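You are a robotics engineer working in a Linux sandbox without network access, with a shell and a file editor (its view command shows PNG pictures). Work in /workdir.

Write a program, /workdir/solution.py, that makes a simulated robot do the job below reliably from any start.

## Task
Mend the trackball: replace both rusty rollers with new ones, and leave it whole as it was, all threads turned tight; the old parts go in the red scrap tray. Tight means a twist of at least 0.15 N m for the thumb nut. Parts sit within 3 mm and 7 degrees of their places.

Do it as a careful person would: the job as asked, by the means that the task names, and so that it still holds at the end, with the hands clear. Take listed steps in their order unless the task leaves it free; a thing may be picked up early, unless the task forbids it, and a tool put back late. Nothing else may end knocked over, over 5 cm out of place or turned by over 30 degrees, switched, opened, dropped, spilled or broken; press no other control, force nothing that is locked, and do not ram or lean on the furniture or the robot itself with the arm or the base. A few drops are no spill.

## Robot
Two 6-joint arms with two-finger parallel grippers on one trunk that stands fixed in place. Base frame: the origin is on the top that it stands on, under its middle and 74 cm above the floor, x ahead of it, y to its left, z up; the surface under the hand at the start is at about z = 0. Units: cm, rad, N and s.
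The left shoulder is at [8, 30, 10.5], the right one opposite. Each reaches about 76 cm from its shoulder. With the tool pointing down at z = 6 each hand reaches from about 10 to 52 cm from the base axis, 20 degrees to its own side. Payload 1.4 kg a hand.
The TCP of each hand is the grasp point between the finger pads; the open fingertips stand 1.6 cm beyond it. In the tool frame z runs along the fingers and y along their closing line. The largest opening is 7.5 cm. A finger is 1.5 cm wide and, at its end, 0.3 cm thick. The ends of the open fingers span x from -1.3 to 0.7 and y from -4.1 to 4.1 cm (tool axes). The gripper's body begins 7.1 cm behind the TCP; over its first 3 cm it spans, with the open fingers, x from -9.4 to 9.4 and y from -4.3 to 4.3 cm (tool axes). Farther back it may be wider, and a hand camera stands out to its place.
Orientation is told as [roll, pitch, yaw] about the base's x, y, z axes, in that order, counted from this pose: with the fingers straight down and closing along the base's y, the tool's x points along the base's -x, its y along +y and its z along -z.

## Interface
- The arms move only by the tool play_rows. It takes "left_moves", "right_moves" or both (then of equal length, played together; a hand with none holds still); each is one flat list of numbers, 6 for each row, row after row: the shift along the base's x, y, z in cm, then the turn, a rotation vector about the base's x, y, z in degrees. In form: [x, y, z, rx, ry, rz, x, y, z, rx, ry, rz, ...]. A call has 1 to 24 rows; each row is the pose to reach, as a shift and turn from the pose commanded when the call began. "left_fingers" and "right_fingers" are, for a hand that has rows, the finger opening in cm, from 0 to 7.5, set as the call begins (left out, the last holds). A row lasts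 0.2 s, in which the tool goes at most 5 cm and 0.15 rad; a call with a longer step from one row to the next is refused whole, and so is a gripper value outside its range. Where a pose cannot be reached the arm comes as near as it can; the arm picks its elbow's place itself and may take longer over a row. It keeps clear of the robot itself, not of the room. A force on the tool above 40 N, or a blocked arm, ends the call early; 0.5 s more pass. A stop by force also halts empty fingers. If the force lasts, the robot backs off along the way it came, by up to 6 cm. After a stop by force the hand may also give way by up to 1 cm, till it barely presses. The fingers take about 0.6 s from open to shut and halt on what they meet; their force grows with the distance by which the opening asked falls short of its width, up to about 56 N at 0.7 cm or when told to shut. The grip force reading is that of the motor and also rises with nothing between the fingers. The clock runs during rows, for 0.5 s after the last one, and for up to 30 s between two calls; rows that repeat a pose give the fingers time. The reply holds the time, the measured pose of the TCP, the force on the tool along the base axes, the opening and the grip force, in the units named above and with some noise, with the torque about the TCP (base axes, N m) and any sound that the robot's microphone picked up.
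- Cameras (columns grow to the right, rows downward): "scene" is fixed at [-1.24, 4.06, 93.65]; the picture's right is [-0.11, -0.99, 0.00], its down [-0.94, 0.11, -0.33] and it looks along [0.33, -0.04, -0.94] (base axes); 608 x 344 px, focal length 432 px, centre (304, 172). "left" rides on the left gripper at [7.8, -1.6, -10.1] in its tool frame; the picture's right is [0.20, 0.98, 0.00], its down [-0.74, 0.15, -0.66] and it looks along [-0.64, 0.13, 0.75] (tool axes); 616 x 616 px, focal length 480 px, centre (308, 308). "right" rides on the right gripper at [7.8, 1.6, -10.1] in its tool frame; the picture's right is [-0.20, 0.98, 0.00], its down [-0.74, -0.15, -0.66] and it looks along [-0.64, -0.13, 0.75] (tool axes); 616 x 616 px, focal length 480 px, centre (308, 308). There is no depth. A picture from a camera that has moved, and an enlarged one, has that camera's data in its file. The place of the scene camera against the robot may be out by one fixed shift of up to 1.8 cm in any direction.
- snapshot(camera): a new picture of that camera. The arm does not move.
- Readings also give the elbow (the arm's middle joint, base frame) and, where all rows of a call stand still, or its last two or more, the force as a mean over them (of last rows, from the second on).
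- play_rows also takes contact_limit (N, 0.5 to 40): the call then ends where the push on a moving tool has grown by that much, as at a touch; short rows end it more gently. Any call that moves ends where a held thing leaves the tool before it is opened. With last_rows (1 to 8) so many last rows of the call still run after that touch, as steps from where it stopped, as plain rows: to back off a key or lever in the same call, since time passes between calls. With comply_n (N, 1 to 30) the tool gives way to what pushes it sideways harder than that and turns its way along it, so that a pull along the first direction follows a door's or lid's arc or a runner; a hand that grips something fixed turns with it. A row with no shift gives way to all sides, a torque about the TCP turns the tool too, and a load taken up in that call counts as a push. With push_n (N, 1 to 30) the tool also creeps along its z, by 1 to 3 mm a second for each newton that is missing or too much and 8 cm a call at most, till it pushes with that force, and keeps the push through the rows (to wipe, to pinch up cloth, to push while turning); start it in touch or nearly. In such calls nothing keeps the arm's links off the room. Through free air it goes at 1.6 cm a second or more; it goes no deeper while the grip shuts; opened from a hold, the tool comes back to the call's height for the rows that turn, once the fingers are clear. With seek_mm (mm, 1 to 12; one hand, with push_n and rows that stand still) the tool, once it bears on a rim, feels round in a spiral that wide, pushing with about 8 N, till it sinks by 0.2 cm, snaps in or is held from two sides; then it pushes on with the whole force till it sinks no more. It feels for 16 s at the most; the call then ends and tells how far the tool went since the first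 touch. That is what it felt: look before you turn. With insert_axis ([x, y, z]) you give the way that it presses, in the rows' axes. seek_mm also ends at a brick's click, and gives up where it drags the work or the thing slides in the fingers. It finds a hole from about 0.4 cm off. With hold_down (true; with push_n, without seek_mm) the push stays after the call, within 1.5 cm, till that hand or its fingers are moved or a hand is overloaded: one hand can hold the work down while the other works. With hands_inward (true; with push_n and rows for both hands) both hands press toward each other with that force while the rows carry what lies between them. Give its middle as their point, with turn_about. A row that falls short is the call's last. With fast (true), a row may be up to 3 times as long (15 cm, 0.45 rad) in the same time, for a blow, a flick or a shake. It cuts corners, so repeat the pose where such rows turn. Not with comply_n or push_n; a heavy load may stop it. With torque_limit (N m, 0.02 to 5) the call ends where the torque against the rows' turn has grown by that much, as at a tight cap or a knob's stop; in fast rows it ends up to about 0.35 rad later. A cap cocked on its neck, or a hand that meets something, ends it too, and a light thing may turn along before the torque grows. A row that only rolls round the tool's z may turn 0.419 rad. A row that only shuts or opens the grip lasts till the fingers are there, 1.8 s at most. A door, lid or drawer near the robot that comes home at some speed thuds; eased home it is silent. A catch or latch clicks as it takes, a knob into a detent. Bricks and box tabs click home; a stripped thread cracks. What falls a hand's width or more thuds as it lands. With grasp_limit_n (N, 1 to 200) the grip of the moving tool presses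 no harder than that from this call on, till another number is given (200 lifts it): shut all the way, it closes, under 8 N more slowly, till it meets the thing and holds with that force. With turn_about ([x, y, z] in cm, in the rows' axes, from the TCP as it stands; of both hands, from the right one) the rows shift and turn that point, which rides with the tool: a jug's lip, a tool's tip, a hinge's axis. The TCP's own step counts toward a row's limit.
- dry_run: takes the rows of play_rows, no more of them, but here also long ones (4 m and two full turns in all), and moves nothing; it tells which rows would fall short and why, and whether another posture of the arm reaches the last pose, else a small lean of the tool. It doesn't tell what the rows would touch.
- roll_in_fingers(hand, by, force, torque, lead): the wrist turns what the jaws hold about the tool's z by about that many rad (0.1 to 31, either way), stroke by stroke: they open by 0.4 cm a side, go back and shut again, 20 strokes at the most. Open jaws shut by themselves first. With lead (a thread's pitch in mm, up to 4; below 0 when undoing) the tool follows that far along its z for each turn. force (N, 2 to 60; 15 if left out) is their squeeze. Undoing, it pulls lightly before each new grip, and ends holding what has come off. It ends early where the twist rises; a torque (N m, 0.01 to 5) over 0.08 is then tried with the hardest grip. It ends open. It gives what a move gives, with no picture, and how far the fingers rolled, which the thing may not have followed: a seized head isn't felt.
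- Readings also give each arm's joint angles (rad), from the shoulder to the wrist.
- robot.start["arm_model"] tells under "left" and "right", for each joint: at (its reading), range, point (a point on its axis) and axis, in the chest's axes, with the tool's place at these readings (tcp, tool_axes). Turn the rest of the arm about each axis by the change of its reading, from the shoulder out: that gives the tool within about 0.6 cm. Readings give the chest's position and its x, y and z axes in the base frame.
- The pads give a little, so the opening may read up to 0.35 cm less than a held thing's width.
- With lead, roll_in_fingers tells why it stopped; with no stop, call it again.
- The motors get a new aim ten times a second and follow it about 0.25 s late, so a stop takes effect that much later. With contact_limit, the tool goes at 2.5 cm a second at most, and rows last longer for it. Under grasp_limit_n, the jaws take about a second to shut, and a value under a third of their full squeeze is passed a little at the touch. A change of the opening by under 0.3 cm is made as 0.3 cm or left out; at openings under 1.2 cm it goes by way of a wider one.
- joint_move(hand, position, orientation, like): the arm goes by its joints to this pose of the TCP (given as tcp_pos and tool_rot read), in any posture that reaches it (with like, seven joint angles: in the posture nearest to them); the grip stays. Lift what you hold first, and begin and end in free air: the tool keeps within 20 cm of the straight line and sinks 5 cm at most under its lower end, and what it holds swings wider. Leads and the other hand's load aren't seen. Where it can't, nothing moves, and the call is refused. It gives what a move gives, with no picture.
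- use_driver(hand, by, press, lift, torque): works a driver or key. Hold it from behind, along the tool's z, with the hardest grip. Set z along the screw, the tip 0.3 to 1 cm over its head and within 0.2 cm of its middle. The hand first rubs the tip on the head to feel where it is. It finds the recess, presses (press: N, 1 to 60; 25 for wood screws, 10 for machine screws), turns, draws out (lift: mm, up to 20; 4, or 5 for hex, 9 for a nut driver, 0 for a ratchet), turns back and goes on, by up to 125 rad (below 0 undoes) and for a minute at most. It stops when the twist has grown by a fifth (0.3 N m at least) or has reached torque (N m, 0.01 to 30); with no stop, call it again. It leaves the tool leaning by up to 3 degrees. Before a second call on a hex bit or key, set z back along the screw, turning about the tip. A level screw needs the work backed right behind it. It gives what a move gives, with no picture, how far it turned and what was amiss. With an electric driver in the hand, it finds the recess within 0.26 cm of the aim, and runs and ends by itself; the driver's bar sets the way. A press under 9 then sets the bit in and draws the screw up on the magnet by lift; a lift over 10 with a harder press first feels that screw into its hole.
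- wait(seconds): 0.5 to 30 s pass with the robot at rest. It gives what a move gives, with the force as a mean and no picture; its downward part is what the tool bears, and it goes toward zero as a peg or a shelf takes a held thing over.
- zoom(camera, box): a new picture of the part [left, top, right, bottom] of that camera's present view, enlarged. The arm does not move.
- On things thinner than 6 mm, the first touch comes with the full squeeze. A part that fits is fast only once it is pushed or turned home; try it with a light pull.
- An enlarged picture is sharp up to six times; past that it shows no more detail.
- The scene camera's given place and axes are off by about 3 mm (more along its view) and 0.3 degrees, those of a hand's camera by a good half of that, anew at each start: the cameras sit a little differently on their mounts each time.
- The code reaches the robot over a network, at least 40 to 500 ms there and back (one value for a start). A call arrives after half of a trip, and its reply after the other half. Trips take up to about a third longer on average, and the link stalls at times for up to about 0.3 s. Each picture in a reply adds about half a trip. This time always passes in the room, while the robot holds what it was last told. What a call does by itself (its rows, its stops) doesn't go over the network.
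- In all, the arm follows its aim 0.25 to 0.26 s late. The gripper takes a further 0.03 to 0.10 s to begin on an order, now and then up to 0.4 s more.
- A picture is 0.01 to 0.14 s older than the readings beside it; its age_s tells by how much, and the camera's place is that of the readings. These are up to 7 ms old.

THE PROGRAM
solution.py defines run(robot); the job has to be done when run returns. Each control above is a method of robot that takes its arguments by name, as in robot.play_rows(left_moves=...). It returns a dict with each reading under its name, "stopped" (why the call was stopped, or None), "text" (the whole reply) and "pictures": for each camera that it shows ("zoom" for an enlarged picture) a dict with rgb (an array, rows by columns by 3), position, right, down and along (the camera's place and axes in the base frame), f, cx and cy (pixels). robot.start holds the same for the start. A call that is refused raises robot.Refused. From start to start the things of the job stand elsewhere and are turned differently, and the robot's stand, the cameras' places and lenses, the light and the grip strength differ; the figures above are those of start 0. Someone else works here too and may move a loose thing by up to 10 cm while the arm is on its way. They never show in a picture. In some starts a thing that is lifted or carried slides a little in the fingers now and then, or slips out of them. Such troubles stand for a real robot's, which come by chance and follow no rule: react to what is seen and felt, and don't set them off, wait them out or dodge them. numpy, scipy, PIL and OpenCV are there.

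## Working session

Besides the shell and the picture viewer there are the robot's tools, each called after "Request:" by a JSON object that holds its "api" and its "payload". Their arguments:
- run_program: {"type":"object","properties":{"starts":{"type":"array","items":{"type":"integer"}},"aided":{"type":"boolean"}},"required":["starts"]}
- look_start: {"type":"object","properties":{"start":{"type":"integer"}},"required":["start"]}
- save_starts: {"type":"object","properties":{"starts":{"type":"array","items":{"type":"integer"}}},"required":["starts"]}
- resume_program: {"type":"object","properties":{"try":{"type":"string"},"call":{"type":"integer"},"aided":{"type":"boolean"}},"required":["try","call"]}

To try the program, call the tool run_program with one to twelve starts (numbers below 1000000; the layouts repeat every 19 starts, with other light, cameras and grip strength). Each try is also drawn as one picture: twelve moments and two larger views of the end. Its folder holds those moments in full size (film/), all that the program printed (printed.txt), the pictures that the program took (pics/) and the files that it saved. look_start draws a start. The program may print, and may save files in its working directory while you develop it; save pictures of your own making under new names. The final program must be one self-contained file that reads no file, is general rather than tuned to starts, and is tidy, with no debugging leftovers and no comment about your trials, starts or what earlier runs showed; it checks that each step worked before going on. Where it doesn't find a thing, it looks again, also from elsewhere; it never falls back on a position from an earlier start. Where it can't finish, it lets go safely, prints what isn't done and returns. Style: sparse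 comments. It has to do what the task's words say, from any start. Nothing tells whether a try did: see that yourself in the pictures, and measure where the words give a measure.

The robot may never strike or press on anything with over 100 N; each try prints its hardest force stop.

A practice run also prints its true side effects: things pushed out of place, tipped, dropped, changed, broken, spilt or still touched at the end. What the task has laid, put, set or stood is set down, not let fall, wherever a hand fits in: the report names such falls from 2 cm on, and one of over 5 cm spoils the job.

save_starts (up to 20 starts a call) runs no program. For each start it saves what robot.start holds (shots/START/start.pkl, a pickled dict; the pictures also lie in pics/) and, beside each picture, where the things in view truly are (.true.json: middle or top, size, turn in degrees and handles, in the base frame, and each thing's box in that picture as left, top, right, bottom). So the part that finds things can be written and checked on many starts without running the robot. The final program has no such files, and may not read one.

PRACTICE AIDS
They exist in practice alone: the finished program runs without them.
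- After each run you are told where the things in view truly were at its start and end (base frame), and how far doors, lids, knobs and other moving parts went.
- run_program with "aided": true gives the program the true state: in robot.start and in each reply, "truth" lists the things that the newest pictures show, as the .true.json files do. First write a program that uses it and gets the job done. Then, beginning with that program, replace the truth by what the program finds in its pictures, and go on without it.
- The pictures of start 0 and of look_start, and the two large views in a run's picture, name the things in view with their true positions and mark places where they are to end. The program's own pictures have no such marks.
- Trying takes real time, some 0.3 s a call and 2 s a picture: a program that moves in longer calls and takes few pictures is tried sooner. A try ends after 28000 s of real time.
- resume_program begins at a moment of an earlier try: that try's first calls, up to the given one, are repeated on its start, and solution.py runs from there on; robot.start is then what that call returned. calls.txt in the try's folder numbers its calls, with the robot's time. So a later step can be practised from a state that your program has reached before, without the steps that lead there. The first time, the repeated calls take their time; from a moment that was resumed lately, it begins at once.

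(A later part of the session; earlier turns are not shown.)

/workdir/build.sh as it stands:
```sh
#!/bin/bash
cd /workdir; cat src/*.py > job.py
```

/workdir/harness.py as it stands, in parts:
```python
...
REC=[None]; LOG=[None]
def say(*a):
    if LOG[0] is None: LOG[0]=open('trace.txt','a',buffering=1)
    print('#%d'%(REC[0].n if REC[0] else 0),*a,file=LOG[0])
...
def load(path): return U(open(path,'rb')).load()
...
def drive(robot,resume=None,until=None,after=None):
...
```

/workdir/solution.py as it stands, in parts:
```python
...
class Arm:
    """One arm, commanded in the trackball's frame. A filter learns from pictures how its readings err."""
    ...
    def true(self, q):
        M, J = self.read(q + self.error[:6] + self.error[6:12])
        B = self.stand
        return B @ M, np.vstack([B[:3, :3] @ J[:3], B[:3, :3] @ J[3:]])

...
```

View /workdir/v/a.png

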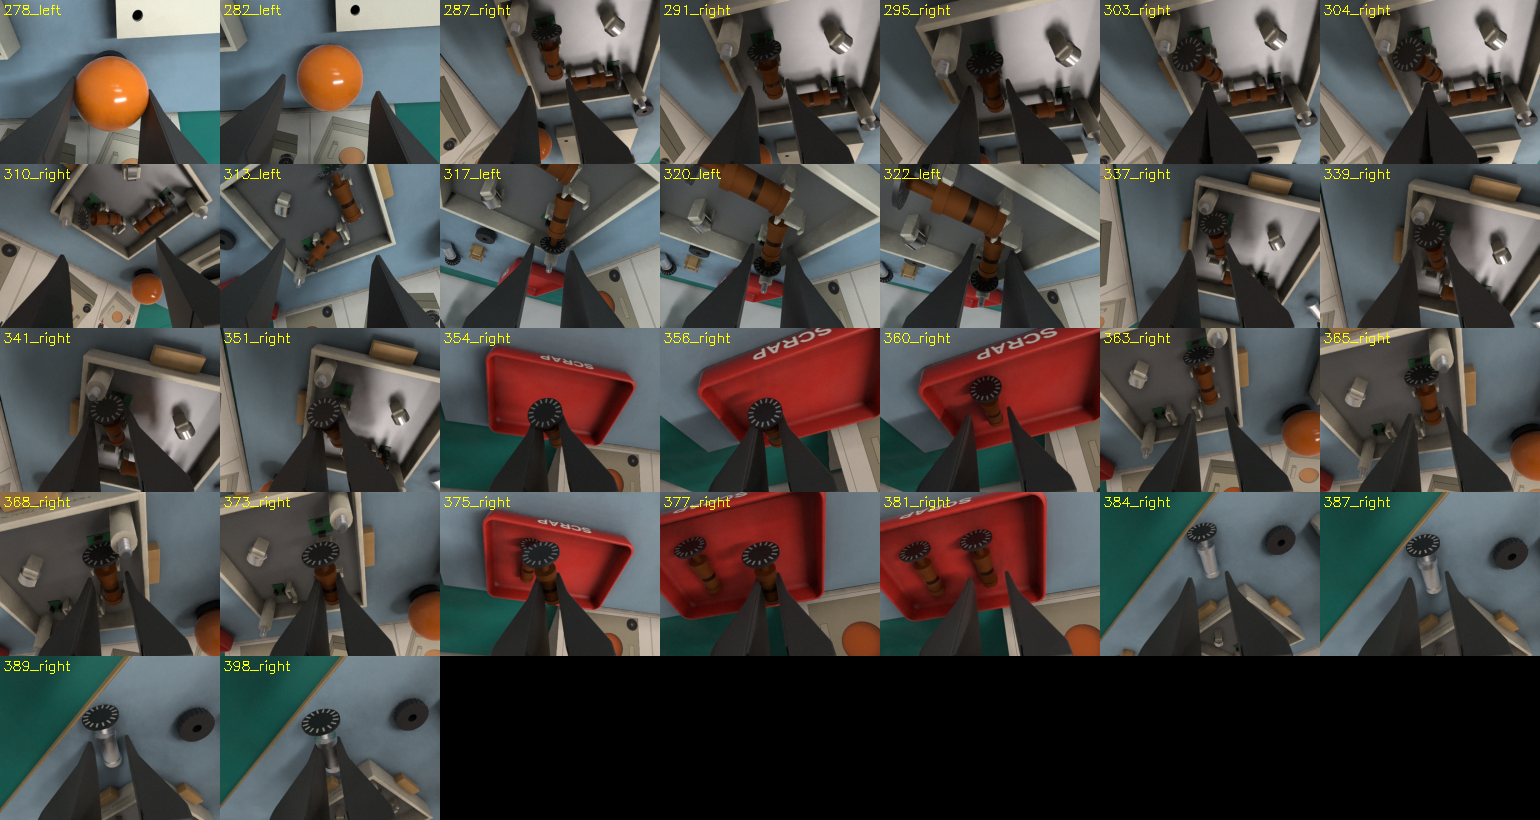

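View /workdir/v/b.png

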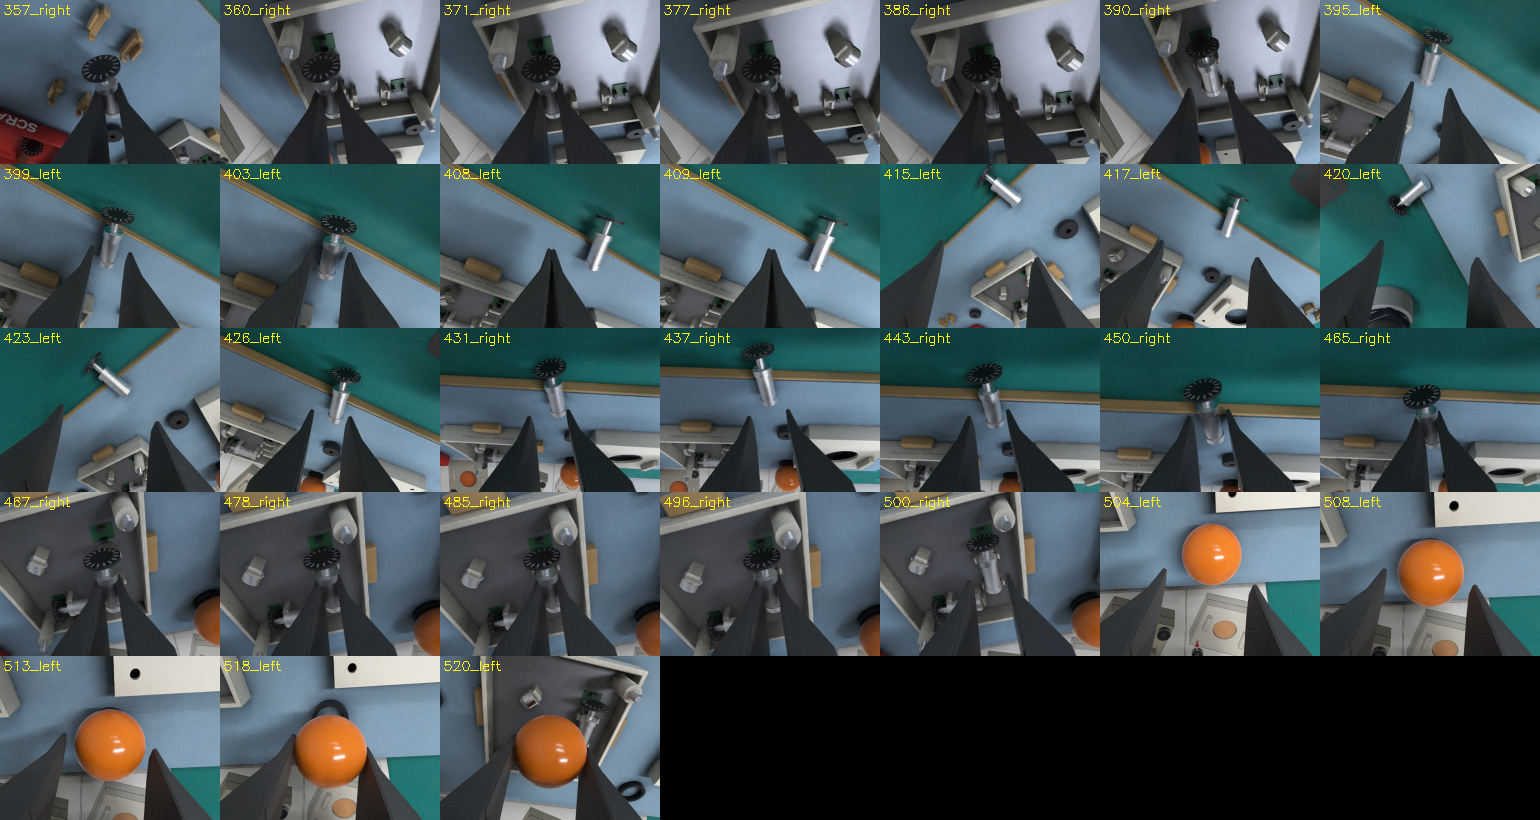

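Request:
{"api": "run_program", "payload": {"starts": [411,412,413,414,415,416,417,418,510007,730013,880021]}}

```text
start 411: the program ran to its end; ended at 1188 s after 693 calls; force stops 0; side effects: none; picture: runs/062_start411/film.png
truly, at the start (base frame, cm): new roller middle [20.1, -13.6, 1.8], turned -136.0 degrees; new roller middle [30.4, -27.1, 2.4], turned 155.0 degrees; ball middle [36.3, 2.6, 4.9], turned -90.0 degrees; trackball cover middle [36.3, 2.6, 5.7], turned -90.0 degrees; thumb nut middle [31.3, 7.6, 6.9], turned -90.0 degrees; thumb nut middle [41.3, -2.4, 6.9], turned -90.0 degrees; red scrap tray top [42.1, -15.5, 1.8], turned -80.0 degrees; scrap tray middle [42.1, -15.5, 2.7], turned 100.0 degrees; trackball base middle [36.3, 2.6, 4.2], turned -90.0 degrees; trackball project board middle [36.3, 2.6, 1.6], turned -90.0 degrees; trackball leaflet middle [61.3, 2.6, 13.3], turned -90.0 degrees
truly, at the end (base frame, cm): new roller middle [35.6, 6.0, 3.6], turned 180.0 degrees; ball middle [36.3, 2.6, 4.9], turned -87.0 degrees; trackball cover middle [36.3, 2.6, 5.7], turned -90.0 degrees; thumb nut middle [31.3, 7.6, 6.9], turned 76.0 degrees; thumb nut middle [41.3, -2.4, 6.9], turned 90.0 degrees; rusty roller middle [42.5, -18.3, 2.9], turned -170.0 degrees; rusty roller middle [41.6, -12.9, 2.9], turned -169.0 degrees; red scrap tray top [42.1, -15.5, 1.8], turned -80.0 degrees; scrap tray middle [42.1, -15.5, 2.7], turned 100.0 degrees; trackball base middle [36.3, 2.6, 4.2], turned -90.0 degrees; trackball project board middle [36.3, 2.6, 1.6], turned -90.0 degrees
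Mishap: a cover has moved
The trackball is mended.

start 412: the program ran to its end; ended at 1207 s after 805 calls; force stops 0; side effects: none; picture: runs/062_start412/film.png
truly, at the start (base frame, cm): new roller middle [19.4, -7.4, 1.7], turned -138.0 degrees; new roller middle [24.2, -17.9, 2.4], turned -14.0 degrees; ball middle [36.3, 7.6, 4.9], turned -90.0 degrees; trackball cover middle [36.3, 7.6, 5.7], turned -90.0 degrees; thumb nut middle [31.3, 12.6, 6.9], turned -90.0 degrees; thumb nut middle [41.3, 2.6, 6.9], turned -90.0 degrees; red scrap tray top [44.8, -15.4, 1.8], turned 90.0 degrees; scrap tray middle [44.8, -15.4, 2.7], turned -90.0 degrees; trackball base middle [36.3, 7.6, 4.2], turned -90.0 degrees; trackball project board middle [36.3, 7.6, 1.6], turned -90.0 degrees; monitor plug middle [35.1, 55.3, 0.6], turned -90.0 degrees; trackball leaflet middle [61.3, 7.6, 13.3], turned -90.0 degrees; monitor plug middle [35.1, 59.5, 0.6], turned -90.0 degrees; patch lead middle [25.5, 57.5, 0.3]; phono plug middle [34.8, 62.3, 0.6], turned -90.0 degrees; phono plug middle [34.8, 66.5, 0.6], turned -90.0 degrees
truly, at the end (base frame, cm): new roller middle [39.7, 6.9, 3.6], turned -90.0 degrees; ball middle [36.3, 7.7, 4.9], turned -46.0 degrees; trackball cover middle [36.3, 7.6, 5.7], turned -90.0 degrees; thumb nut middle [31.3, 12.6, 6.9], turned 74.0 degrees; thumb nut middle [41.3, 2.6, 6.9], turned 38.0 degrees; rusty roller middle [44.6, -17.9, 2.8], turned 177.0 degrees; rusty roller middle [44.9, -12.4, 2.8], turned -180.0 degrees; red scrap tray top [44.8, -15.4, 1.8], turned 90.0 degrees; patch lead middle [25.5, 57.5, 0.3]; monitor plug middle [35.1, 59.5, 0.6], turned -90.0 degrees; phono plug middle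 [34.8, 62.3, 0.6], turned -90.0 degrees; patch lead middle [25.5, 64.4, 0.3]; scrap tray middle [44.8, -15.4, 2.7], turned -90.0 degrees; phono plug middle [34.8, 66.5, 0.6], turned -90.0 degrees; trackball base middle [36.3, 7.6, 4.2], turned -90.0 degrees; trackball project board middle [36.3, 7.6, 1.6], turned -90.0 degrees
Mishap: a new roller is not where it was
Mishap: the arm was stopped on its way: stopped in row 1 (right hand): the held thing left the tool; the commanded pose is now the measured one
Mishap: the arm was stopped on its way: stopped in row 12 (left hand): the held thing left the tool; the commanded pose is now the measured one
The trackball is mended.

start 413: the program ran to its end; ended at 1015 s after 731 calls; force stops 0; side effects: none; picture: runs/062_start413/film.png
truly, at the start (base frame, cm): new roller middle [22.1, -14.0, 2.4], turned -101.0 degrees; new roller middle [31.3, -8.2, 2.4], turned 51.0 degrees; ball middle [36.3, 7.6, 4.9], turned -90.0 degrees; trackball cover middle [36.3, 7.6, 5.7], turned -90.0 degrees; thumb nut middle [31.3, 12.6, 6.9], turned -90.0 degrees; thumb nut middle [41.3, 2.6, 6.9], turned -90.0 degrees; red scrap tray top [44.8, -15.4, 1.8], turned 90.0 degrees; scrap tray middle [44.8, -15.4, 2.7], turned -90.0 degrees; trackball base middle [36.3, 7.6, 4.2], turned -90.0 degrees; trackball project board middle [36.3, 7.6, 1.6], turned -90.0 degrees; monitor plug middle [35.1, 55.3, 0.6], turned -90.0 degrees; monitor plug middle [35.1, 59.5, 0.6], turned -90.0 degrees; trackball leaflet middle [62.1, 5.2, 13.3], turned -89.0 degrees; patch lead middle [25.5, 57.5, 0.3]; phono plug middle [34.8, 62.3, 0.6], turned -90.0 degrees; phono plug middle [34.8, 66.5, 0.6], turned -90.0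 degrees
truly, at the end (base frame, cm): new roller middle [39.6, 6.9, 3.6], turned -91.0 degrees; ball middle [36.3, 7.6, 4.9], turned 29.0 degrees; trackball cover middle [36.3, 7.5, 5.7], turned -91.0 degrees; thumb nut middle [31.4, 12.7, 6.9], turned 70.0 degrees; thumb nut middle [41.2, 2.5, 6.9], turned -32.0 degrees; rusty roller middle [44.8, -17.8, 2.9], turned 177.0 degrees; rusty roller middle [45.0, -13.2, 2.9], turned -177.0 degrees; red scrap tray top [44.8, -15.4, 1.8], turned 90.0 degrees; patch lead middle [25.5, 64.4, 0.3]; scrap tray middle [44.8, -15.4, 2.7], turned -90.0 degrees; trackball base middle [36.3, 7.6, 4.2], turned -91.0 degrees; trackball project board middle [36.3, 7.6, 1.6], turned -90.0 degrees
The trackball is mended.

start 414: the program ran to its end; ended at 1185 s after 703 calls; force stops 0; side effects: none; picture: runs/062_start414/film.png
truly, at the start (base frame, cm): new roller middle [32.9, 18.6, 2.4], turned -33.0 degrees; new roller middle [11.6, 8.2, 1.1], turned -146.0 degrees; ball middle [31.3, 7.6, 4.9], turned -90.0 degrees; trackball cover middle [31.3, 7.6, 5.7], turned -90.0 degrees; thumb nut middle [26.3, 12.6, 6.9], turned -90.0 degrees; thumb nut middle [36.3, 2.6, 6.9], turned -90.0 degrees; red scrap tray top [39.8, -15.4, 1.8], turned 90.0 degrees; scrap tray middle [39.8, -15.4, 2.7], turned -90.0 degrees; trackball base middle [31.3, 7.6, 4.2], turned -90.0 degrees; trackball project board middle [31.3, 7.6, 1.6], turned -90.0 degrees; trackball leaflet middle [56.9, 8.9, 13.3], turned -90.0 degrees; monitor plug middle [30.1, 59.5, 0.6], turned -90.0 degrees; patch lead middle [20.5, 57.5, 0.3]; phono plug middle [29.8, 62.3, 0.6], turned -90.0 degrees; patch lead middle [20.5,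 64.4, 0.3]
truly, at the end (base frame, cm): new roller middle [30.6, 11.0, 3.6], turned -180.0 degrees; new roller middle [34.6, 6.9, 3.6], turned -90.0 degrees; ball middle [31.3, 7.7, 4.9], turned -88.0 degrees; trackball cover middle [31.3, 7.7, 5.7], turned -90.0 degrees; thumb nut middle [26.2, 12.6, 6.9], turned 77.0 degrees; thumb nut middle [36.2, 2.6, 6.9], turned 109.0 degrees; rusty roller middle [39.8, -18.4, 2.9], turned 180.0 degrees; rusty roller middle [40.1, -12.2, 2.9], turned 176.0 degrees; red scrap tray top [39.8, -15.4, 1.8], turned 90.0 degrees; scrap tray middle [39.8, -15.4, 2.7], turned -90.0 degrees; trackball base middle [31.2, 7.6, 4.2], turned -90.0 degrees; trackball project board middle [31.3, 7.6, 1.6], turned -90.0 degrees; trackball leaflet middle [56.9, 8.9, 13.3], turned -90.0 degrees
The trackball is mended.

start 415: the program ran to its end; ended at 1304 s after 796 calls; force stops 0; side effects: none; picture: runs/062_start415/film.png
truly, at the start (base frame, cm): new roller middle [19.8, -6.8, 1.8], turned 150.0 degrees; new roller middle [32.2, -28.9, 2.4], turned -41.0 degrees; ball middle [36.3, -2.4, 4.9], turned -90.0 degrees; trackball cover middle [36.3, -2.4, 5.7], turned -90.0 degrees; thumb nut middle [31.3, 2.6, 6.9], turned -90.0 degrees; thumb nut middle [41.3, -7.4, 6.9], turned -90.0 degrees; red scrap tray top [43.9, -24.8, 1.8], turned -77.0 degrees; scrap tray middle [43.9, -24.8, 2.7], turned 103.0 degrees; trackball base middle [36.3, -2.4, 4.2], turned -90.0 degrees; trackball project board middle [36.3, -2.4, 1.6], turned -90.0 degrees; trackball leaflet middle [62.2, -2.0, 13.3], turned -90.0 degrees
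truly, at the end (base frame, cm): new roller middle [39.6, -3.1, 3.6], turned -91.0 degrees; ball middle [36.3, -2.4, 4.9], turned -90.0 degrees; trackball cover middle [36.3, -2.4, 5.7], turned -91.0 degrees; thumb nut middle [31.3, 2.6, 6.9], turned 85.0 degrees; thumb nut middle [41.2, -7.5, 6.9], turned 59.0 degrees; rusty roller middle [43.2, -22.2, 2.9], turned -167.0 degrees; rusty roller middle [44.5, -27.4, 2.9], turned -168.0 degrees; red scrap tray top [43.9, -24.8, 1.8], turned -77.0 degrees; scrap tray middle [43.9, -24.8, 2.7], turned 103.0 degrees; trackball base middle [36.3, -2.4, 4.2], turned -91.0 degrees; trackball project board middle [36.3, -2.4, 1.6], turned -90.0 degrees
The trackball is mended.

start 416: the program ran to its end; ended at 1180 s after 786 calls; force stops 0; side effects: none; picture: runs/062_start416/film.png
truly, at the start (base frame, cm): new roller middle [24.7, 2.1, 2.4], turned 42.0 degrees; new roller middle [40.7, -1.6, 2.4], turned 180.0 degrees; ball middle [36.3, 7.6, 4.9], turned -90.0 degrees; trackball cover middle [36.3, 7.6, 5.7], turned -90.0 degrees; thumb nut middle [31.3, 12.6, 6.9], turned -90.0 degrees; thumb nut middle [41.3, 2.6, 6.9], turned -90.0 degrees; red scrap tray top [44.8, -15.4, 1.8], turned 90.0 degrees; scrap tray middle [44.8, -15.4, 2.7], turned -90.0 degrees; trackball base middle [36.3, 7.6, 4.2], turned -90.0 degrees; trackball project board middle [36.3, 7.6, 1.6], turned -90.0 degrees; monitor plug middle [35.1, 55.3, 0.6], turned -90.0 degrees; trackball leaflet middle [61.3, 7.6, 13.3], turned -90.0 degrees; patch lead middle [25.5, 64.4, 0.3]
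truly, at the end (base frame, cm): new roller middle [35.6, 11.0, 3.6], turned -180.0 degrees; new roller middle [39.6, 7.0, 3.6], turned -90.0 degrees; ball middle [36.3, 7.7, 4.9], turned -42.0 degrees; trackball cover middle [36.3, 7.7, 5.7], turned -90.0 degrees; thumb nut middle [31.3, 12.6, 6.9], turned 67.0 degrees; thumb nut middle [41.3, 2.7, 6.9], turned 40.0 degrees; rusty roller middle [44.7, -18.5, 2.9], turned 180.0 degrees; rusty roller middle [44.7, -12.9, 2.9], turned -178.0 degrees; red scrap tray top [44.8, -15.4, 1.8], turned 90.0 degrees; patch lead middle [25.5, 57.5, 0.3]; patch lead middle [25.5, 64.4, 0.3]; scrap tray middle [44.8, -15.4, 2.7], turned -90.0 degrees; phono plug middle [34.8, 66.5, 0.6], turned -90.0 degrees; trackball base middle [36.3, 7.6, 4.2], turned -90.0 degrees; trackball project board middle [36.3, 7.6, 1.6], turned -90.0 degrees
Mishap: the arm was stopped on its way: stopped in row 11 (left hand): the held thing left the tool; the commanded pose is now the measured one
Mishap: a new roller is not properly in the hand
The trackball is mended.

start 417: the program ran to its end; ended at 1036 s after 749 calls; force stops 0; side effects: none; picture: runs/062_start417/film.png
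truly, at the start (base frame, cm): new roller middle [17.6, 7.0, 2.2], turned 168.0 degrees; new roller middle [32.4, -3.0, 2.4], turned -4.0 degrees; ball middle [31.3, 7.6, 4.9], turned -90.0 degrees; trackball cover middle [31.3, 7.6, 5.7], turned -90.0 degrees; thumb nut middle [26.3, 12.6, 6.9], turned -90.0 degrees; thumb nut middle [36.3, 2.6, 6.9], turned -90.0 degrees; red scrap tray top [29.8, -21.6, 1.8], turned 179.0 degrees; scrap tray middle [29.8, -21.6, 2.7], turned -1.0 degrees; trackball base middle [31.3, 7.6, 4.2], turned -90.0 degrees; trackball project board middle [31.3, 7.6, 1.6], turned -90.0 degrees; trackball leaflet middle [56.7, 9.8, 13.3], turned -91.0 degrees; monitor plug middle [30.1, 55.3, 0.6], turned -90.0 degrees; monitor plug middle [30.1, 59.5, 0.6], turned -90.0 degrees; patch lead middle [20.5, 57.5, 0.3]; phono plug middle [29.8, 62.3, 0.6], turned -90.0 degrees; phono plug middle [29.8, 66.5, 0.6], turned -90.0 degrees
truly, at the end (base frame, cm): new roller middle [34.7, 6.9, 3.6], turned -90.0 degrees; ball middle [31.4, 7.7, 4.9], turned -89.0 degrees; trackball cover middle [31.4, 7.6, 5.7], turned -90.0 degrees; thumb nut middle [26.4, 12.7, 6.9], turned 61.0 degrees; thumb nut middle [36.3, 2.6, 6.9], turned 64.0 degrees; rusty roller middle [32.7, -23.4, 2.9], turned -180.0 degrees; rusty roller middle [26.8, -19.9, 2.9], turned 177.0 degrees; red scrap tray top [29.8, -21.6, 1.8], turned 179.0 degrees; scrap tray middle [29.8, -21.6, 2.7], turned -1.0 degrees; patch lead middle [20.5, 57.5, 0.3]; monitor plug middle [30.1, 59.5, 0.6], turned -90.0 degrees; phono plug middle [29.8, 62.3, 0.6], turned -90.0 degrees; patch lead middle [20.5, 64.4, 0.3]; phono plug middle [29.8, 66.5, 0.6], turned -90.0 degrees; trackball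 base middle [31.3, 7.6, 4.2], turned -90.0 degrees; trackball project board middle [31.3, 7.6, 1.6], turned -90.0 degrees
The trackball is mended.

start 418: the program ran to its end; ended at 1319 s after 757 calls; force stops 0; side effects: none; picture: runs/062_start418/film.png
truly, at the start (base frame, cm): new roller middle [26.2, 14.1, 2.4], turned 5.0 degrees; new roller middle [34.4, -24.6, 2.4], turned -56.0 degrees; ball middle [36.3, 2.6, 4.9], turned -90.0 degrees; trackball cover middle [36.3, 2.6, 5.7], turned -90.0 degrees; thumb nut middle [31.3, 7.6, 6.9], turned -90.0 degrees; thumb nut middle [41.3, -2.4, 6.9], turned -90.0 degrees; red scrap tray top [22.2, -24.5, 1.8], turned 132.0 degrees; scrap tray middle [22.2, -24.5, 2.7], turned -48.0 degrees; trackball base middle [36.3, 2.6, 4.2], turned -90.0 degrees; trackball project board middle [36.3, 2.6, 1.6], turned -90.0 degrees; patch lead middle [25.5, 52.5, 0.3]; trackball leaflet middle [61.3, 2.6, 13.3], turned -90.0 degrees; patch lead middle [25.5, 59.4, 0.3]
truly, at the end (base frame, cm): new roller middle [39.6, 1.9, 3.6], turned -91.0 degrees; ball middle [36.3, 2.6, 4.9], turned -91.0 degrees; trackball cover middle [36.3, 2.6, 5.7], turned -91.0 degrees; thumb nut middle [31.3, 7.6, 6.9], turned 55.0 degrees; thumb nut middle [41.2, -2.5, 6.9], turned 90.0 degrees; rusty roller middle [24.2, -26.8, 2.9], turned -138.0 degrees; rusty roller middle [23.4, -23.7, 2.9], turned -137.0 degrees; red scrap tray top [22.2, -24.5, 1.8], turned 132.0 degrees; scrap tray middle [22.2, -24.5, 2.7], turned -48.0 degrees; patch lead middle [25.5, 52.5, 0.3]; patch lead middle [25.5, 59.4, 0.3]; trackball base middle [36.3, 2.6, 4.2], turned -91.0 degrees; trackball project board middle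 [36.3, 2.6, 1.6], turned -90.0 degrees
The trackball is mended.

start 510007: the program ran to its end; ended at 954 s after 721 calls; force stops 0; side effects: none; picture: runs/062_start510007/film.png
truly, at the start (base frame, cm): new roller middle [24.2, -10.1, 2.5], turned -133.0 degrees; new roller middle [17.2, 11.8, 2.2], turned -162.0 degrees; ball middle [31.3, 7.6, 4.9], turned -90.0 degrees; trackball cover middle [31.3, 7.6, 5.7], turned -90.0 degrees; thumb nut middle [26.3, 12.6, 6.9], turned -90.0 degrees; thumb nut middle [36.3, 2.6, 6.9], turned -90.0 degrees; red scrap tray top [39.8, -15.4, 1.8], turned 90.0 degrees; scrap tray middle [39.8, -15.4, 2.7], turned -90.0 degrees; trackball base middle [31.3, 7.6, 4.2], turned -90.0 degrees; trackball project board middle [31.3, 7.6, 1.6], turned -90.0 degrees; trackball leaflet middle [56.3, 7.6, 13.3], turned -90.0 degrees; patch lead middle [20.5, 57.5, 0.3]; patch lead middle [20.5, 64.4, 0.3]
truly, at the end (base frame, cm): new roller middle [34.6, 6.9, 3.6], turned -90.0 degrees; new roller middle [30.6, 10.9, 3.6], turned -180.0 degrees; ball middle [31.3, 7.6, 4.9], turned -89.0 degrees; trackball cover middle [31.3, 7.6, 5.7], turned -90.0 degrees; thumb nut middle [26.3, 12.6, 6.9], turned 63.0 degrees; thumb nut middle [36.3, 2.6, 6.9], turned 47.0 degrees; rusty roller middle [40.0, -18.6, 2.8], turned 179.0 degrees; rusty roller middle [39.9, -12.5, 2.9], turned 178.0 degrees; red scrap tray top [39.8, -15.4, 1.8], turned 90.0 degrees; patch lead middle [20.5, 57.5, 0.3]; scrap tray middle [39.8, -15.4, 2.7], turned -90.0 degrees; phono plug middle [29.8, 62.3, 0.6], turned -90.0 degrees; patch lead middle [20.5, 64.4, 0.3]; phono plug middle [29.8, 66.5, 0.6], turned -90.0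 degrees; trackball base middle [31.3, 7.6, 4.2], turned -90.0 degrees; trackball project board middle [31.3, 7.6, 1.6], turned -90.0 degrees
The trackball is mended.

start 730013: the program ran to its end; ended at 1047 s after 707 calls; force stops 0; side effects: none; picture: runs/062_start730013/film.png
truly, at the start (base frame, cm): new roller middle [22.1, -14.0, 2.4], turned -101.0 degrees; new roller middle [31.3, -8.2, 2.4], turned 51.0 degrees; ball middle [36.3, 7.6, 4.9], turned -90.0 degrees; trackball cover middle [36.3, 7.6, 5.7], turned -90.0 degrees; thumb nut middle [31.3, 12.6, 6.9], turned -90.0 degrees; thumb nut middle [41.3, 2.6, 6.9], turned -90.0 degrees; red scrap tray top [44.8, -15.4, 1.8], turned 90.0 degrees; scrap tray middle [44.8, -15.4, 2.7], turned -90.0 degrees; trackball base middle [36.3, 7.6, 4.2], turned -90.0 degrees; trackball project board middle [36.3, 7.6, 1.6], turned -90.0 degrees; trackball leaflet middle [62.1, 5.2, 13.3], turned -89.0 degrees
truly, at the end (base frame, cm): new roller middle [39.6, 6.9, 3.6], turned -90.0 degrees; new roller middle [35.6, 11.0, 3.6], turned 180.0 degrees; ball middle [36.3, 7.7, 4.9], turned -107.0 degrees; trackball cover middle [36.2, 7.6, 5.7], turned -90.0 degrees; thumb nut middle [31.3, 12.6, 6.9], turned 53.0 degrees; thumb nut middle [41.3, 2.6, 6.9], turned -60.0 degrees; rusty roller middle [44.8, -18.8, 2.9], turned -179.0 degrees; rusty roller middle [44.9, -12.0, 2.9], turned 177.0 degrees; red scrap tray top [44.8, -15.4, 1.8], turned 90.0 degrees; scrap tray middle [44.8, -15.4, 2.7], turned -90.0 degrees; trackball base middle [36.3, 7.6, 4.2], turned -90.0 degrees; trackball project board middle [36.3, 7.6, 1.6], turned -90.0 degrees
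Mishap: a rusty roller is not properly in the hand
The trackball is mended.

start 880021: the program ran to its end; ended at 1033 s after 732 calls; force stops 0; side effects: none; picture: runs/062_start880021/film.png
truly, at the start (base frame, cm): new roller middle [24.7, 2.1, 2.4], turned 42.0 degrees; new roller middle [40.7, -1.6, 2.4], turned 180.0 degrees; ball middle [36.3, 7.6, 4.9], turned -90.0 degrees; trackball cover middle [36.3, 7.6, 5.7], turned -90.0 degrees; thumb nut middle [31.3, 12.6, 6.9], turned -90.0 degrees; thumb nut middle [41.3, 2.6, 6.9], turned -90.0 degrees; red scrap tray top [44.8, -15.4, 1.8], turned 90.0 degrees; scrap tray middle [44.8, -15.4, 2.7], turned -90.0 degrees; trackball base middle [36.3, 7.6, 4.2], turned -90.0 degrees; trackball project board middle [36.3, 7.6, 1.6], turned -90.0 degrees; monitor plug middle [35.1, 55.3, 0.6], turned -90.0 degrees; trackball leaflet middle [61.3, 7.6, 13.3], turned -90.0 degrees; monitor plug middle [35.1, 59.5, 0.6], turned -90.0 degrees; patch lead middle [25.5, 57.5, 0.3]; phono plug middle [34.8, 62.3, 0.6], turned -90.0 degrees; phono plug middle [34.8, 66.5, 0.6], turned -90.0 degrees
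truly, at the end (base frame, cm): ball middle [36.3, 7.6, 4.9], turned -93.0 degrees; trackball cover middle [36.2, 7.6, 5.7], turned -90.0 degrees; thumb nut middle [31.3, 12.6, 6.9], turned 71.0 degrees; thumb nut middle [41.3, 2.5, 6.9], turned -71.0 degrees; rusty roller middle [44.7, -17.9, 2.9], turned 177.0 degrees; rusty roller middle [44.9, -12.3, 2.9], turned 178.0 degrees; red scrap tray top [44.8, -15.4, 1.8], turned 90.0 degrees; patch lead middle [25.5, 64.4, 0.3]; scrap tray middle [44.8, -15.4, 2.7], turned -90.0 degrees; phono plug middle [34.8, 66.5, 0.6], turned -90.0 degrees; trackball base middle [36.3, 7.6, 4.2], turned -90.0 degrees; trackball project board middle [36.3, 7.6, 1.6], turned -90.0 degrees
The trackball is mended.
```

```bash
cd /workdir; cat turns.py | head -40; grep -n "LEAD\b.*=\|TIGHT.*=\|THREAD.*=" src/*.py; for s in 880021 416 730013 413; do echo == $s; awk '{ if ($4=="snapshot") {printf "%s@%s(+%d) ", $1,$2,n; n=0} else n++ } END {print ""}' runs/062_start$s/calls.txt | tr ' ' '\n' | tail -22 | tr '\n' ' '; echo; done
```

```text
import glob,re,sys
for run in sorted(sum([glob.glob('/workdir/runs/%s*'%a) for a in sys.argv[1:]],[])):
    tot={}; step=None; hand={}; last={}
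    for l in open(run+'/trace.txt'):
        m=re.search(r'STEP (\d+)',l)
        if m: step=int(m[1])
        if step not in (6,7,16,17): continue
        m=re.search(r'travel (\w+) .* l(\d+)',l)
        if m and step not in last: hand[step]=m[1][0]+m[2]
        m=re.search(r' wind (-?[\d.]+)',l)
        if m: tot[step]=tot.get(step,0)+float(m[1]); last[step]=1
        m=re.search(r'twist_home \w+ \[(.*?)\]',l)
        if m: tot[step]-=0.08*len(m[1].split(','))*0.95
    print(run[-12:],' '.join('%d %s %.2f |'%(k,hand.get(k),v/6.283) for k,v in tot.items()))
src/b_models.py:51:THREAD, LEAD, NUT_MIDDLE = 0.56, 0.1 / (2 * np.pi), 0.76 * Z
src/b_models.py:52:TIGHT = (0.42, 0.3)  # N m as read, at once or over a long turn: 0.15, the joints' friction and a margin
src/b_models.py:180:TIGHTENING_HOLDS = nut_holds(2.0)  # higher, so that the fingertips can't rub on the cover
src/f_job.py:358:            counted += LEAD * self.wind(nut, held, high, LEAD, 2, opening=opening)
src/f_job.py:385:            self.wind(nut, self.held, low, LEAD, step=0.14)
src/f_job.py:415:                self.wind(nut, held, low, LEAD, 2, opening=2.0)
src/f_job.py:419:                self.wind(nut, held, low + 0.3, LEAD, step=0.08, torque_limit=0.12)
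== 880021
597@836.1(+4) 599@838.0(+1) 609@847.2(+9) 612@854.6(+2) 622@863.2(+9) 633@872.5(+10) 641@883.7(+7) 649@895.5(+7) 657@903.7(+7) 662@911.9(+4) 667@920.2(+4) 673@929.4(+5) 677@937.0(+3) 682@945.3(+4) 687@953.5(+4) 691@961.0(+3) 701@982.8(+9) 713@1006.4(+11) 724@1016.5(+10) 728@1025.4(+3) 730@1027.8(+1)  
== 416
642@968.2(+7) 654@979.5(+11) 664@989.7(+9) 666@994.8(+1) 676@1004.4(+9) 681@1008.9(+4) 695@1026.6(+13) 703@1038.5(+7) 708@1044.6(+4) 714@1054.3(+5) 720@1063.7(+5) 724@1071.4(+3) 730@1081.0(+5) 734@1088.6(+3) 740@1098.0(+5) 746@1107.6(+5) 756@1133.8(+9) 769@1153.3(+12) 778@1162.3(+8) 782@1171.3(+3) 784@1173.9(+1)  
== 730013
611@891.7(+7) 615@895.1(+3) 623@905.8(+7) 631@916.5(+7) 635@921.3(+3) 638@926.7(+2) 641@932.1(+2) 644@937.7(+2) 648@944.0(+3) 651@949.5(+2) 654@955.2(+2) 657@961.0(+2) 660@966.6(+2) 663@972.0(+2) 666@977.6(+2) 670@984.0(+3) 679@1002.5(+8) 691@1021.5(+11) 699@1029.2(+7) 703@1038.3(+3) 705@1041.0(+1)  
== 413
620@853.7(+3) 624@857.1(+3) 633@868.2(+8) 641@878.6(+7) 647@884.8(+5) 652@891.9(+4) 657@898.9(+4) 662@906.0(+4) 666@912.5(+3) 671@919.7(+4) 674@925.2(+2) 677@930.9(+2) 682@937.8(+4) 685@943.2(+2) 688@948.6(+2) 693@955.6(+4) 704@975.9(+10) 716@992.1(+11) 723@998.7(+6) 727@1007.5(+3) 729@1009.9(+1)  
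```

```bash
cd /workdir && cat drv.sh; cat exp.py | head -120
```

```text
#!/bin/bash
# drv.sh 'args for drive'
cd /workdir; ./build.sh
printf 'import sys; sys.path.insert(0,"/workdir")\nfrom harness import *\nimport exp\ndef run(robot): drive(robot, %s)\n' "$1" > solution.py
python -c "import job" 
from harness import *
from job import *
def survey(j):
    say('FOUND',[(t.part.name,apply(inv(j.arm.stand),t.pose[:3,3])) for t in j.new+[j.tray]])
    for t in j.new+[j.tray]:
        j.attempt(lambda:(j.hunt(t),j.inspect(t)))
    print([np.round(apply(inv(j.arms[0].stand),t.pose[:3,3]),1).tolist() for t in j.new+[j.tray]])

def dropper(plans):
    """plans: part name -> fraction of the way at which it is let fall (once)."""
    orig=Arm.follow; trav=Job.travel; st={'on':None}
    def travel(j,*r):
        if j.load and j.load.part.name in plans and not st.get('done'):
            st['on']=plans[j.load.part.name]
        try: trav(j,*r)
        finally: st['on']=None
    def follow(a,path,learn=True,**o):
        if st['on'] is None: return orig(a,path,learn,**o)
        P=np.array([a.true(q)[0][:3,3] for q in path]); s=np.r_[0,np.cumsum(norm(np.diff(P[:,:2],axis=0),axis=1))]
        if s[-1]<5: return orig(a,path,learn,**o)
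        k=int(np.searchsorted(s,st['on']*s[-1])); st['on']=None; st['done']=True
        orig(a,path[:k],False); w=a.width
        say('DROP at',tool(a.tool))
        a.send([a.aim+(path[k]-path[k-1])*0.5*(i+1) for i in range(3)],w+0.7)
        a.send([a.aim]*4,0)
        return False
    Arm.follow=follow; Job.travel=travel
def droptest(robot,cases):
    def when(p):
        d,c=p.split('/'); return [float(l.split('t=')[1]) for l in open('/workdir/runs/%s/trace.txt'%d) if 'CHECKPOINT '+c[3:-4]+' ' in l][0]
    p=min(cases,key=lambda p:abs(when(p)-robot.start['time']))
    dropper(cases[p][0]); drive(robot,resume=p,until=cases[p][1])
def overtwist(j):
    nut=j.nuts[1]; held,low,high=j.reach_nut(nut,0.2); j.wind_back(nut,held,high); j.arm.grip(0); out=[]
    for yaw in np.arange(high-0.08,high-2,-0.08):
        j.wind(nut,held,yaw); out.append(j.arm.reply[j.arm.hand+'_ft_torque'][2])
    print(out,j.arm.reply['text'][-200:]); j.arm.grip(0); j.arm.grip(3.7); j.draw_back(); j.rest()
def nutdrop(robot):
    rng=np.random.default_rng(int(abs(robot.start['left_tcp_pos'][0]*1e3+robot.start['right_tcp_pos'][2]*1e5)))
    f=rng.uniform(0.15,0.9); dropper({'thumb nut':f})
    def after(j):
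        r=robot.snapshot(camera=j.arm.hand); r2=robot.snapshot(camera='scene')
        print('f %.2f'%f,{(tuple(t['centre']),t['tilt']) for t in r['truth']+r2['truth'] if t['name']=='thumb nut'},where(j.nuts[1].pose),j.nuts[1].lost)
    drive(robot,until=7,after=after)
def nutdrop_full(robot):
    rng=np.random.default_rng(int(abs(robot.start['left_tcp_pos'][0]*1e3+robot.start['right_tcp_pos'][2]*1e5)))
    f=rng.uniform(0.15,0.9); dropper({'thumb nut':f})
    drive(robot)
def rebuild(robot,start,xy):
    """a Job at a later moment of a try that has no checkpoints"""
    instrument(); rec=REC[0]=Rec(robot); rec.start=pickle.load(open('/workdir/shots/%d/start.pkl'%start,'rb'))
    j=Job(rec); r=robot.play_rows(right_moves=[0,0,2,0,0,0,0,0,4,0,0,0],contact_limit=0.5); print('stopped',r['stopped'])
    for a in j.arms:
        a.find_mount(rec.start['pictures'][a.hand]); a.aim=np.array(r[a.hand+'_joint angles'])[JOINTS]; a.q=a.aim.copy(); a.note(r); a.aim=a.q.copy(); a.base=flat(-xy[0],-xy[1])
    return j
def state200(robot):
    j=rebuild(robot,200,(36.3,7.6)); W=lambda x,y:(x-36.3,y-7.6)
    j.cover.seen_at(COVER.lying(*W(34.2,23.6))); j.ball.seen_at(BALL_REST); j.tray.seen_at(TRAY.lying(*W(44.8,-15.4),np.pi/2))
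    j.nuts[0].seen_at(NUT.lying(*W(24.3,13.5))); j.nuts[1].seen_at(flat(*W(32.8,-1.2),1.4)@NUT.lies[1][0])
    j.rusty[0].seen_at(RUSTY.lying(*W(45.4,-18.7),0,1.7)); j.rusty[1].seen_at(RUSTY.lying(*W(45.4,-13.2),0,1.7))
    j.new[0].seen_at(SEATS[0]); j.new[1].pose=NEW.lying(*W(22.5,6.1))
    j.arm=j.arms[1]; j.arms[0].parked=j.arms[0].parked; j.use(j.arms[0]); j.use(j.arms[1])
    return j
def trunk(robot):
    j=state200(robot); checkpoint('13',(13,j))
    for p,tw,h in (((-24,-16),0,14),((-22,-8),0.8,10),((-22,-8),1.5,16),((-26,-14),0.6,18)):
        v=j.peer(np.array(p,float),tw,h)
        if v: keep('trunk',view=v,stand=j.arm.stand,items=[])
    j.attempt(j.inspect,j.new[1]); print(where(j.new[1].pose), j.plan(j.new[1],j.spots(j.new[1])))

def faults(robot):
    """practice only: lose a threaded nut twice, drop the cover on lifting and lowering, drop a nut on its stud"""
    st=dict(g=0); G,L,Dn,T=Job.gauge,Job.lift,Job.descend,Job.twist_home
    def slip(a):
        w=a.width; say('DROP at',tool(a.tool)); a.send([a.aim]*3,w+0.9); a.send([a.aim+a.line(raised(a.tool,1.6))[-1]-a.q]*2); a.send([a.aim]*3,0)
    def gauge(j,nut):
        st['g']+=1
        if st['g']==5 or st.get('tw',0)>=2 and not st.get('m2'):
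            if st['g']>5: st['m2']=1
            say('INJECT miss'); nut.miss()
        return G(j,nut)
    def twist(j,*r):
        o=T(j,*r); st['tw']=st.get('tw',0)+o; return o
    def lift(j,thing,pose):
        if thing is j.cover and not st.get('c1'):
            st['c1']=1; j.load,j.held,thing.seated=thing,inv(j.arm.tool)@pose,False
            j.arm.slide(raised(j.arm.tool,1.6),0.4); slip(j.arm); j.arm.slide(raised(j.arm.tool,2),1.0); return j.check_load()
        return L(j,thing,pose)
    def descend(j,goal,height,within):
        Dn(j,goal,height,within)
        if j.load is j.cover and height==1.4 and not st.get('c2'): st['c2']=1; slip(j.arm)
        if j.load is j.nuts[1] and height==0.25 and not st.get('n'): st['n']=1; slip(j.arm)
    Job.gauge,Job.lift,Job.descend,Job.twist_home=gauge,lift,descend,twist
    drive(robot)
```

```bash
cd /workdir && cp solution.py final_061.py && sed -n 40,140p harness.py | cut -c1-220 && cat >> exp.py <<'E'

def nutlog(robot):
    L=Arm.look
    def look(a):
        v=L(a); r=REC[0].log[-1][3]
        say('TRUE',[(t['centre'],t.get('turn_deg',t.get('turn')),t.get('tilt')) for t in r.get('truth',[]) if t['name']=='thumb nut'])
        return v
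    Arm.look=look
    drive(robot)
E
python - <<'E'
import json,glob
t=json.load(open('/workdir/shots/317/pics/000_scene.true.json'))
t=t if isinstance(t,list) else t.get('things',t)
print([x for x in t if x['name']=='thumb nut'])
E
```

```text
def load(path): return U(open(path,'rb')).load()
SEQ=[0]
def keep(tag,**things):
    def strip(v):
        if isinstance(v,job.View):
            return dict(view=1,png=cv2.imencode('.png',v.rgb)[1],f=v.f,middle=v.middle,pose=v.pose.copy(),free=cv2.imencode('.png',v.free)[1],screens=[(s,M) for s,M,_ in v.screens.items])
        if isinstance(v,(list,tuple)): return [strip(x) for x in v]
        return v
    dump({k:strip(v) for k,v in things.items()},'k%04d_%s.pkl'%(REC[0].n,tag))
def unstrip(v):
    if isinstance(v,dict) and 'png' in v:
        P=v['pose']; w=job.View(dict(rgb=cv2.imdecode(v['png'],-1),f=v['f'],cx=v['middle'][0]+.5,cy=v['middle'][1]+.5,position=P[:3,3],right=P[:3,0],down=P[:3,1],along=P[:3,2]))
        w.free=cv2.imdecode(v['free'],-1); w.screens=job.Group(v['screens']); return w
    if isinstance(v,list): return [unstrip(x) for x in v]
    return v
def fetch(path): return {k:unstrip(v) for k,v in load(path).items()}
def checkpoint(name,state):
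    dump((REC[0].n,state),'cp_%s.pkl'%name); say('CHECKPOINT',name,'t=%.0f'%REC[0].t)
def restore(path,robot):
    REC[0]=Rec(robot); REC[0].start=dict(robot.start,pictures=robot.snapshot(camera='scene')['pictures']) if robot else None; n,state=load(path); REC[0].n=n; [t.__dict__.setdefault('threaded',t.part is job.NUT and t.seat
D=np.r_[1,1,1,57.3,57.3,57.3]
def fmt(v): return '['+' '.join('%.2f'%x if i<3 else '%.1f'%x for i,x in enumerate(v))+']'
def where(M): return '(%.2f %.2f %.2f y%.0f)'%(*M[:3,3],np.degrees(job.heading(M[:3,0])))
def tool(M): return '(%.2f %.2f %.2f y%.0f l%.0f)'%(*M[:3,3],np.degrees(job.wrap(job.facing(M))),np.degrees(np.arccos(min(1,-M[2,2]))))
def ft(a): return 'F%s T%s w%.2f g%.0f'%(a.reply[a.hand+'_wrist_force'],a.reply[a.hand+'_ft_torque'],a.width,a.reply[a.hand+'_gripper_force'])
LAST={}
def hook(cls,name):
    def deco(g):
        f=getattr(cls,name)
        @functools.wraps(f)
        def w(*a,**k): return g(f,*a,**k)
        setattr(cls,name,w)
    return deco
def instrument():
    J,A=job.Job,job.Arm
    @hook(A,'sight')
    def _(f,a,view,shape,*r):
        t=a.tool; o=f(a,view,shape,*r); LAST['sight']=(LAST.get('sight','')+' ar ' if r[0] else 'case ')+('%.2f/%d'%(o.quality,o.count)+fmt(job.gap(a.tool,t)*D) if o else '-'); LAST['view']=view; return o
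    @hook(A,'settle')
    def _(f,a,goal,*r):
        n=REC[0].n; e0=job.gap(goal,a.tool); o=f(a,goal,*r); say('   settle z%.2f'%goal[2,3],fmt(e0[:3]),'->',fmt(o*D),'n%d'%(REC[0].n-n),ft(a)); return o
    @hook(A,'grip')
    def _(f,a,*r):
        o=f(a,*r); say('   grip',r,tool(a.tool),ft(a)); return o
    @hook(J,'travel')
    def _(f,j,*r):
        t=REC[0].t; f(j,*r); say('  travel',j.arm.hand,tool(j.arm.tool),'%.1fs'%(REC[0].t-t))
    @hook(J,'peer')
    def _(f,j,*r,**k):
        v=f(j,*r,**k); say('  peer',r,LAST.get('sight') if v else None)
        if v: keep('peer',view=v,items=j.case()+job.AROUND)
        return v
    @hook(J,'spot')
    def _(f,j,view,t):
        t0=time.process_time(); o=f(j,view,t); say('  spot',t.part.name,o and ('%.2f/%.2f'%(o.quality,o.share),where(o.pose)),'%.1fs'%(time.process_time()-t0))
        SEQ[0]+=1; keep('spot%03d'%SEQ[0],view=view,items=[(t.part.shape,o.pose)] if o else []); return o
    @hook(job,'detect')
    def _(f,view,part,*r):
        o=f(view,part,*r)
        if part is job.WHOLE:
            say('  board',[('%.2f/%.2f'%(x.quality,x.share),fmt(job.gap(x.pose,job.HERE)*D)) for x in o]); keep('board',view=view,items=[(job.Group([(job.BASE,job.HERE),(job.COVER.shape,job.HERE)]),x.pose) for x in o[:1]
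        return o
    @hook(J,'scene_views')
    def _(f,j):
        t0=time.process_time(); o=f(j); P=job.View(j.robot.start['pictures']['scene']).pose
        say('  scene shift',fmt(job.gap(o[0].pose,j.arm.stand@P)*D),'origin in base',job.inv(j.arm.stand)[:3,3],'by scene',(P@job.inv(o[0].pose))[:3,3],'%.1fs'%(time.process_time()-t0)); return o
    @hook(J,'locate')
    def _(f,j,t,*r):
        M=t.pose; o=None
        try: o=f(j,t,*r); return o
        finally:
            say('  locate',t.part.name,o and '%.2f/%.2f'%(o.quality,o.share),o and fmt(job.gap(o.pose,M)*D),where(t.pose),'seated'*t.seated,LAST['sight'])
            keep('locate',view=LAST['view'],items=[(t.part.shape,o.pose if o else M)]+j.case(t)+job.AROUND)
    @hook(J,'check_load')
    def _(f,j,*r,**k):
        H=j.held; o=None; t=j.load
        try: o=f(j,*r,**k); return o
        finally:
            say('  load',t.part.name,o and '%.2f/%.2f'%(o.quality,o.share),fmt(job.gap(j.held,H)*D),where(t.pose),'w%.2f'%j.arm.width,LAST['sight'])
            keep('load',view=LAST['view'],items=[(t.part.shape,t.pose)]+j.case(t)+job.AROUND)
    @hook(J,'gauge')
    def _(f,j,t):
        z=t.pose[2,3]-job.LID_Z; o=None
        try: o=f(j,t); return o
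        finally:
            say('  gauge %.3f ->'%z,o and '%.3f'%o,LAST['sight']); keep('gauge',view=LAST['view'],items=[(t.part.shape,t.pose)]+j.case(t)+job.AROUND)
    @hook(J,'wind')
    def _(f,j,nut,held,end,*r,**k):
        o=f(j,nut,held,end,*r,**k)
        if (r or k) and k.get('opening',0)<3: say('   wind %.2f'%o,fmt(job.gap(j.arm.tool@held,nut.pose@job.flat(0,0,0,end))*D),ft(j.arm))
        return o
    @hook(J,'stud_from_hand')
    def _(f,j,nut):
        o=f(j,nut); say('   stud',o,tool(j.arm.tool),ft(j.arm)); return o
    @hook(J,'twist_home')
    def _(f,j,*r):
        n=len(REC[0].log); o=f(j,*r); say('   twist_home',o,[l[3][j.arm.hand+'_ft_torque'][2] for l in REC[0].log[n:]],tool(j.arm.tool),ft(j.arm)); return o
    @hook(J,'recover')
    def _(f,j,**k):
        say('RECOVER',k); f(j,**k)
    def pr(*a): say('MISHAP',*a); print('#%d'%REC[0].n,*a)
[{'name': 'thumb nut', 'centre': [31.3, 12.6, 6.9], 'size': [2.4, 2.4, 1.2], 'yaw': -90.0, 'tilt': 0, 'foot_top_z': [6.3, 7.5], 'box': [257, 150, 266, 159]}, {'name': 'thumb nut', 'centre': [41.3, 2.6, 6.9], 'size': [2.4, 2.4, 1.2], 'yaw': -90.0, 'tilt': 0, 'foot_top_z': [6.3, 7.5], 'box': [303, 131, 312, 140]}]
```

```bash
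cd /workdir && sed -i "s/t.get('turn_deg',t.get('turn')),t.get('tilt'))/t['yaw'],t['foot_top_z'])/" exp.py && ./build.sh && printf 'import sys; sys.path.insert(0,"/workdir")\nfrom harness import *\nimport exp\ndef run(robot): exp.nutlog(robot)\n' > solution.py && python -c "import solution" && tail -8 exp.py && sed -n 140,175p harness.py | cut -c1-200
```

```text
def nutlog(robot):
    L=Arm.look
    def look(a):
        v=L(a); r=REC[0].log[-1][3]
        say('TRUE',[(t['centre'],t['yaw'],t['foot_top_z']) for t in r.get('truth',[]) if t['name']=='thumb nut'])
        return v
    Arm.look=look
    drive(robot)
    def pr(*a): say('MISHAP',*a); print('#%d'%REC[0].n,*a)
    job.print=pr
def drive(robot,resume=None,until=None,after=None):
    instrument(); t0=time.time()
    if isinstance(resume,list):
        def when(p):
            d,c=p.split('/'); return [float(l.split('t=')[1]) for l in open('/workdir/runs/%s/trace.txt'%d) if 'CHECKPOINT '+c[3:-4]+' ' in l][0]
        resume=min(resume,key=lambda p:abs(when(p)-robot.start['time'])); print(resume)
    if resume: k0,j=restore('/workdir/runs/'+resume,robot)
    else: REC[0]=Rec(robot); j=job.Job(REC[0]); k0=0
    try:
        for k,(name,step,*things) in enumerate(j.steps()):
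            if k<k0: continue
            checkpoint('%02d'%k,(k,j))
            if k==until: break
            say('STEP',k,name)
            if not j.attempt(step,*things): print('GAVE UP',name); say('GAVE UP'); break
        else: checkpoint('%02d'%(k+1),(k+1,j))
        if after: after(j)
        elif until is None: j.attempt(j.stand_clear)
    except Exception:
        import traceback; print(traceback.format_exc()[-300:]); say(traceback.format_exc())
    print('end step',k,'calls',REC[0].n,'sim %.0f wall %.0f cpu %.0f'%(REC[0].t,time.time()-t0,time.process_time()))
    pickle.dump(REC[0].log,open('log.pkl','wb'))
```

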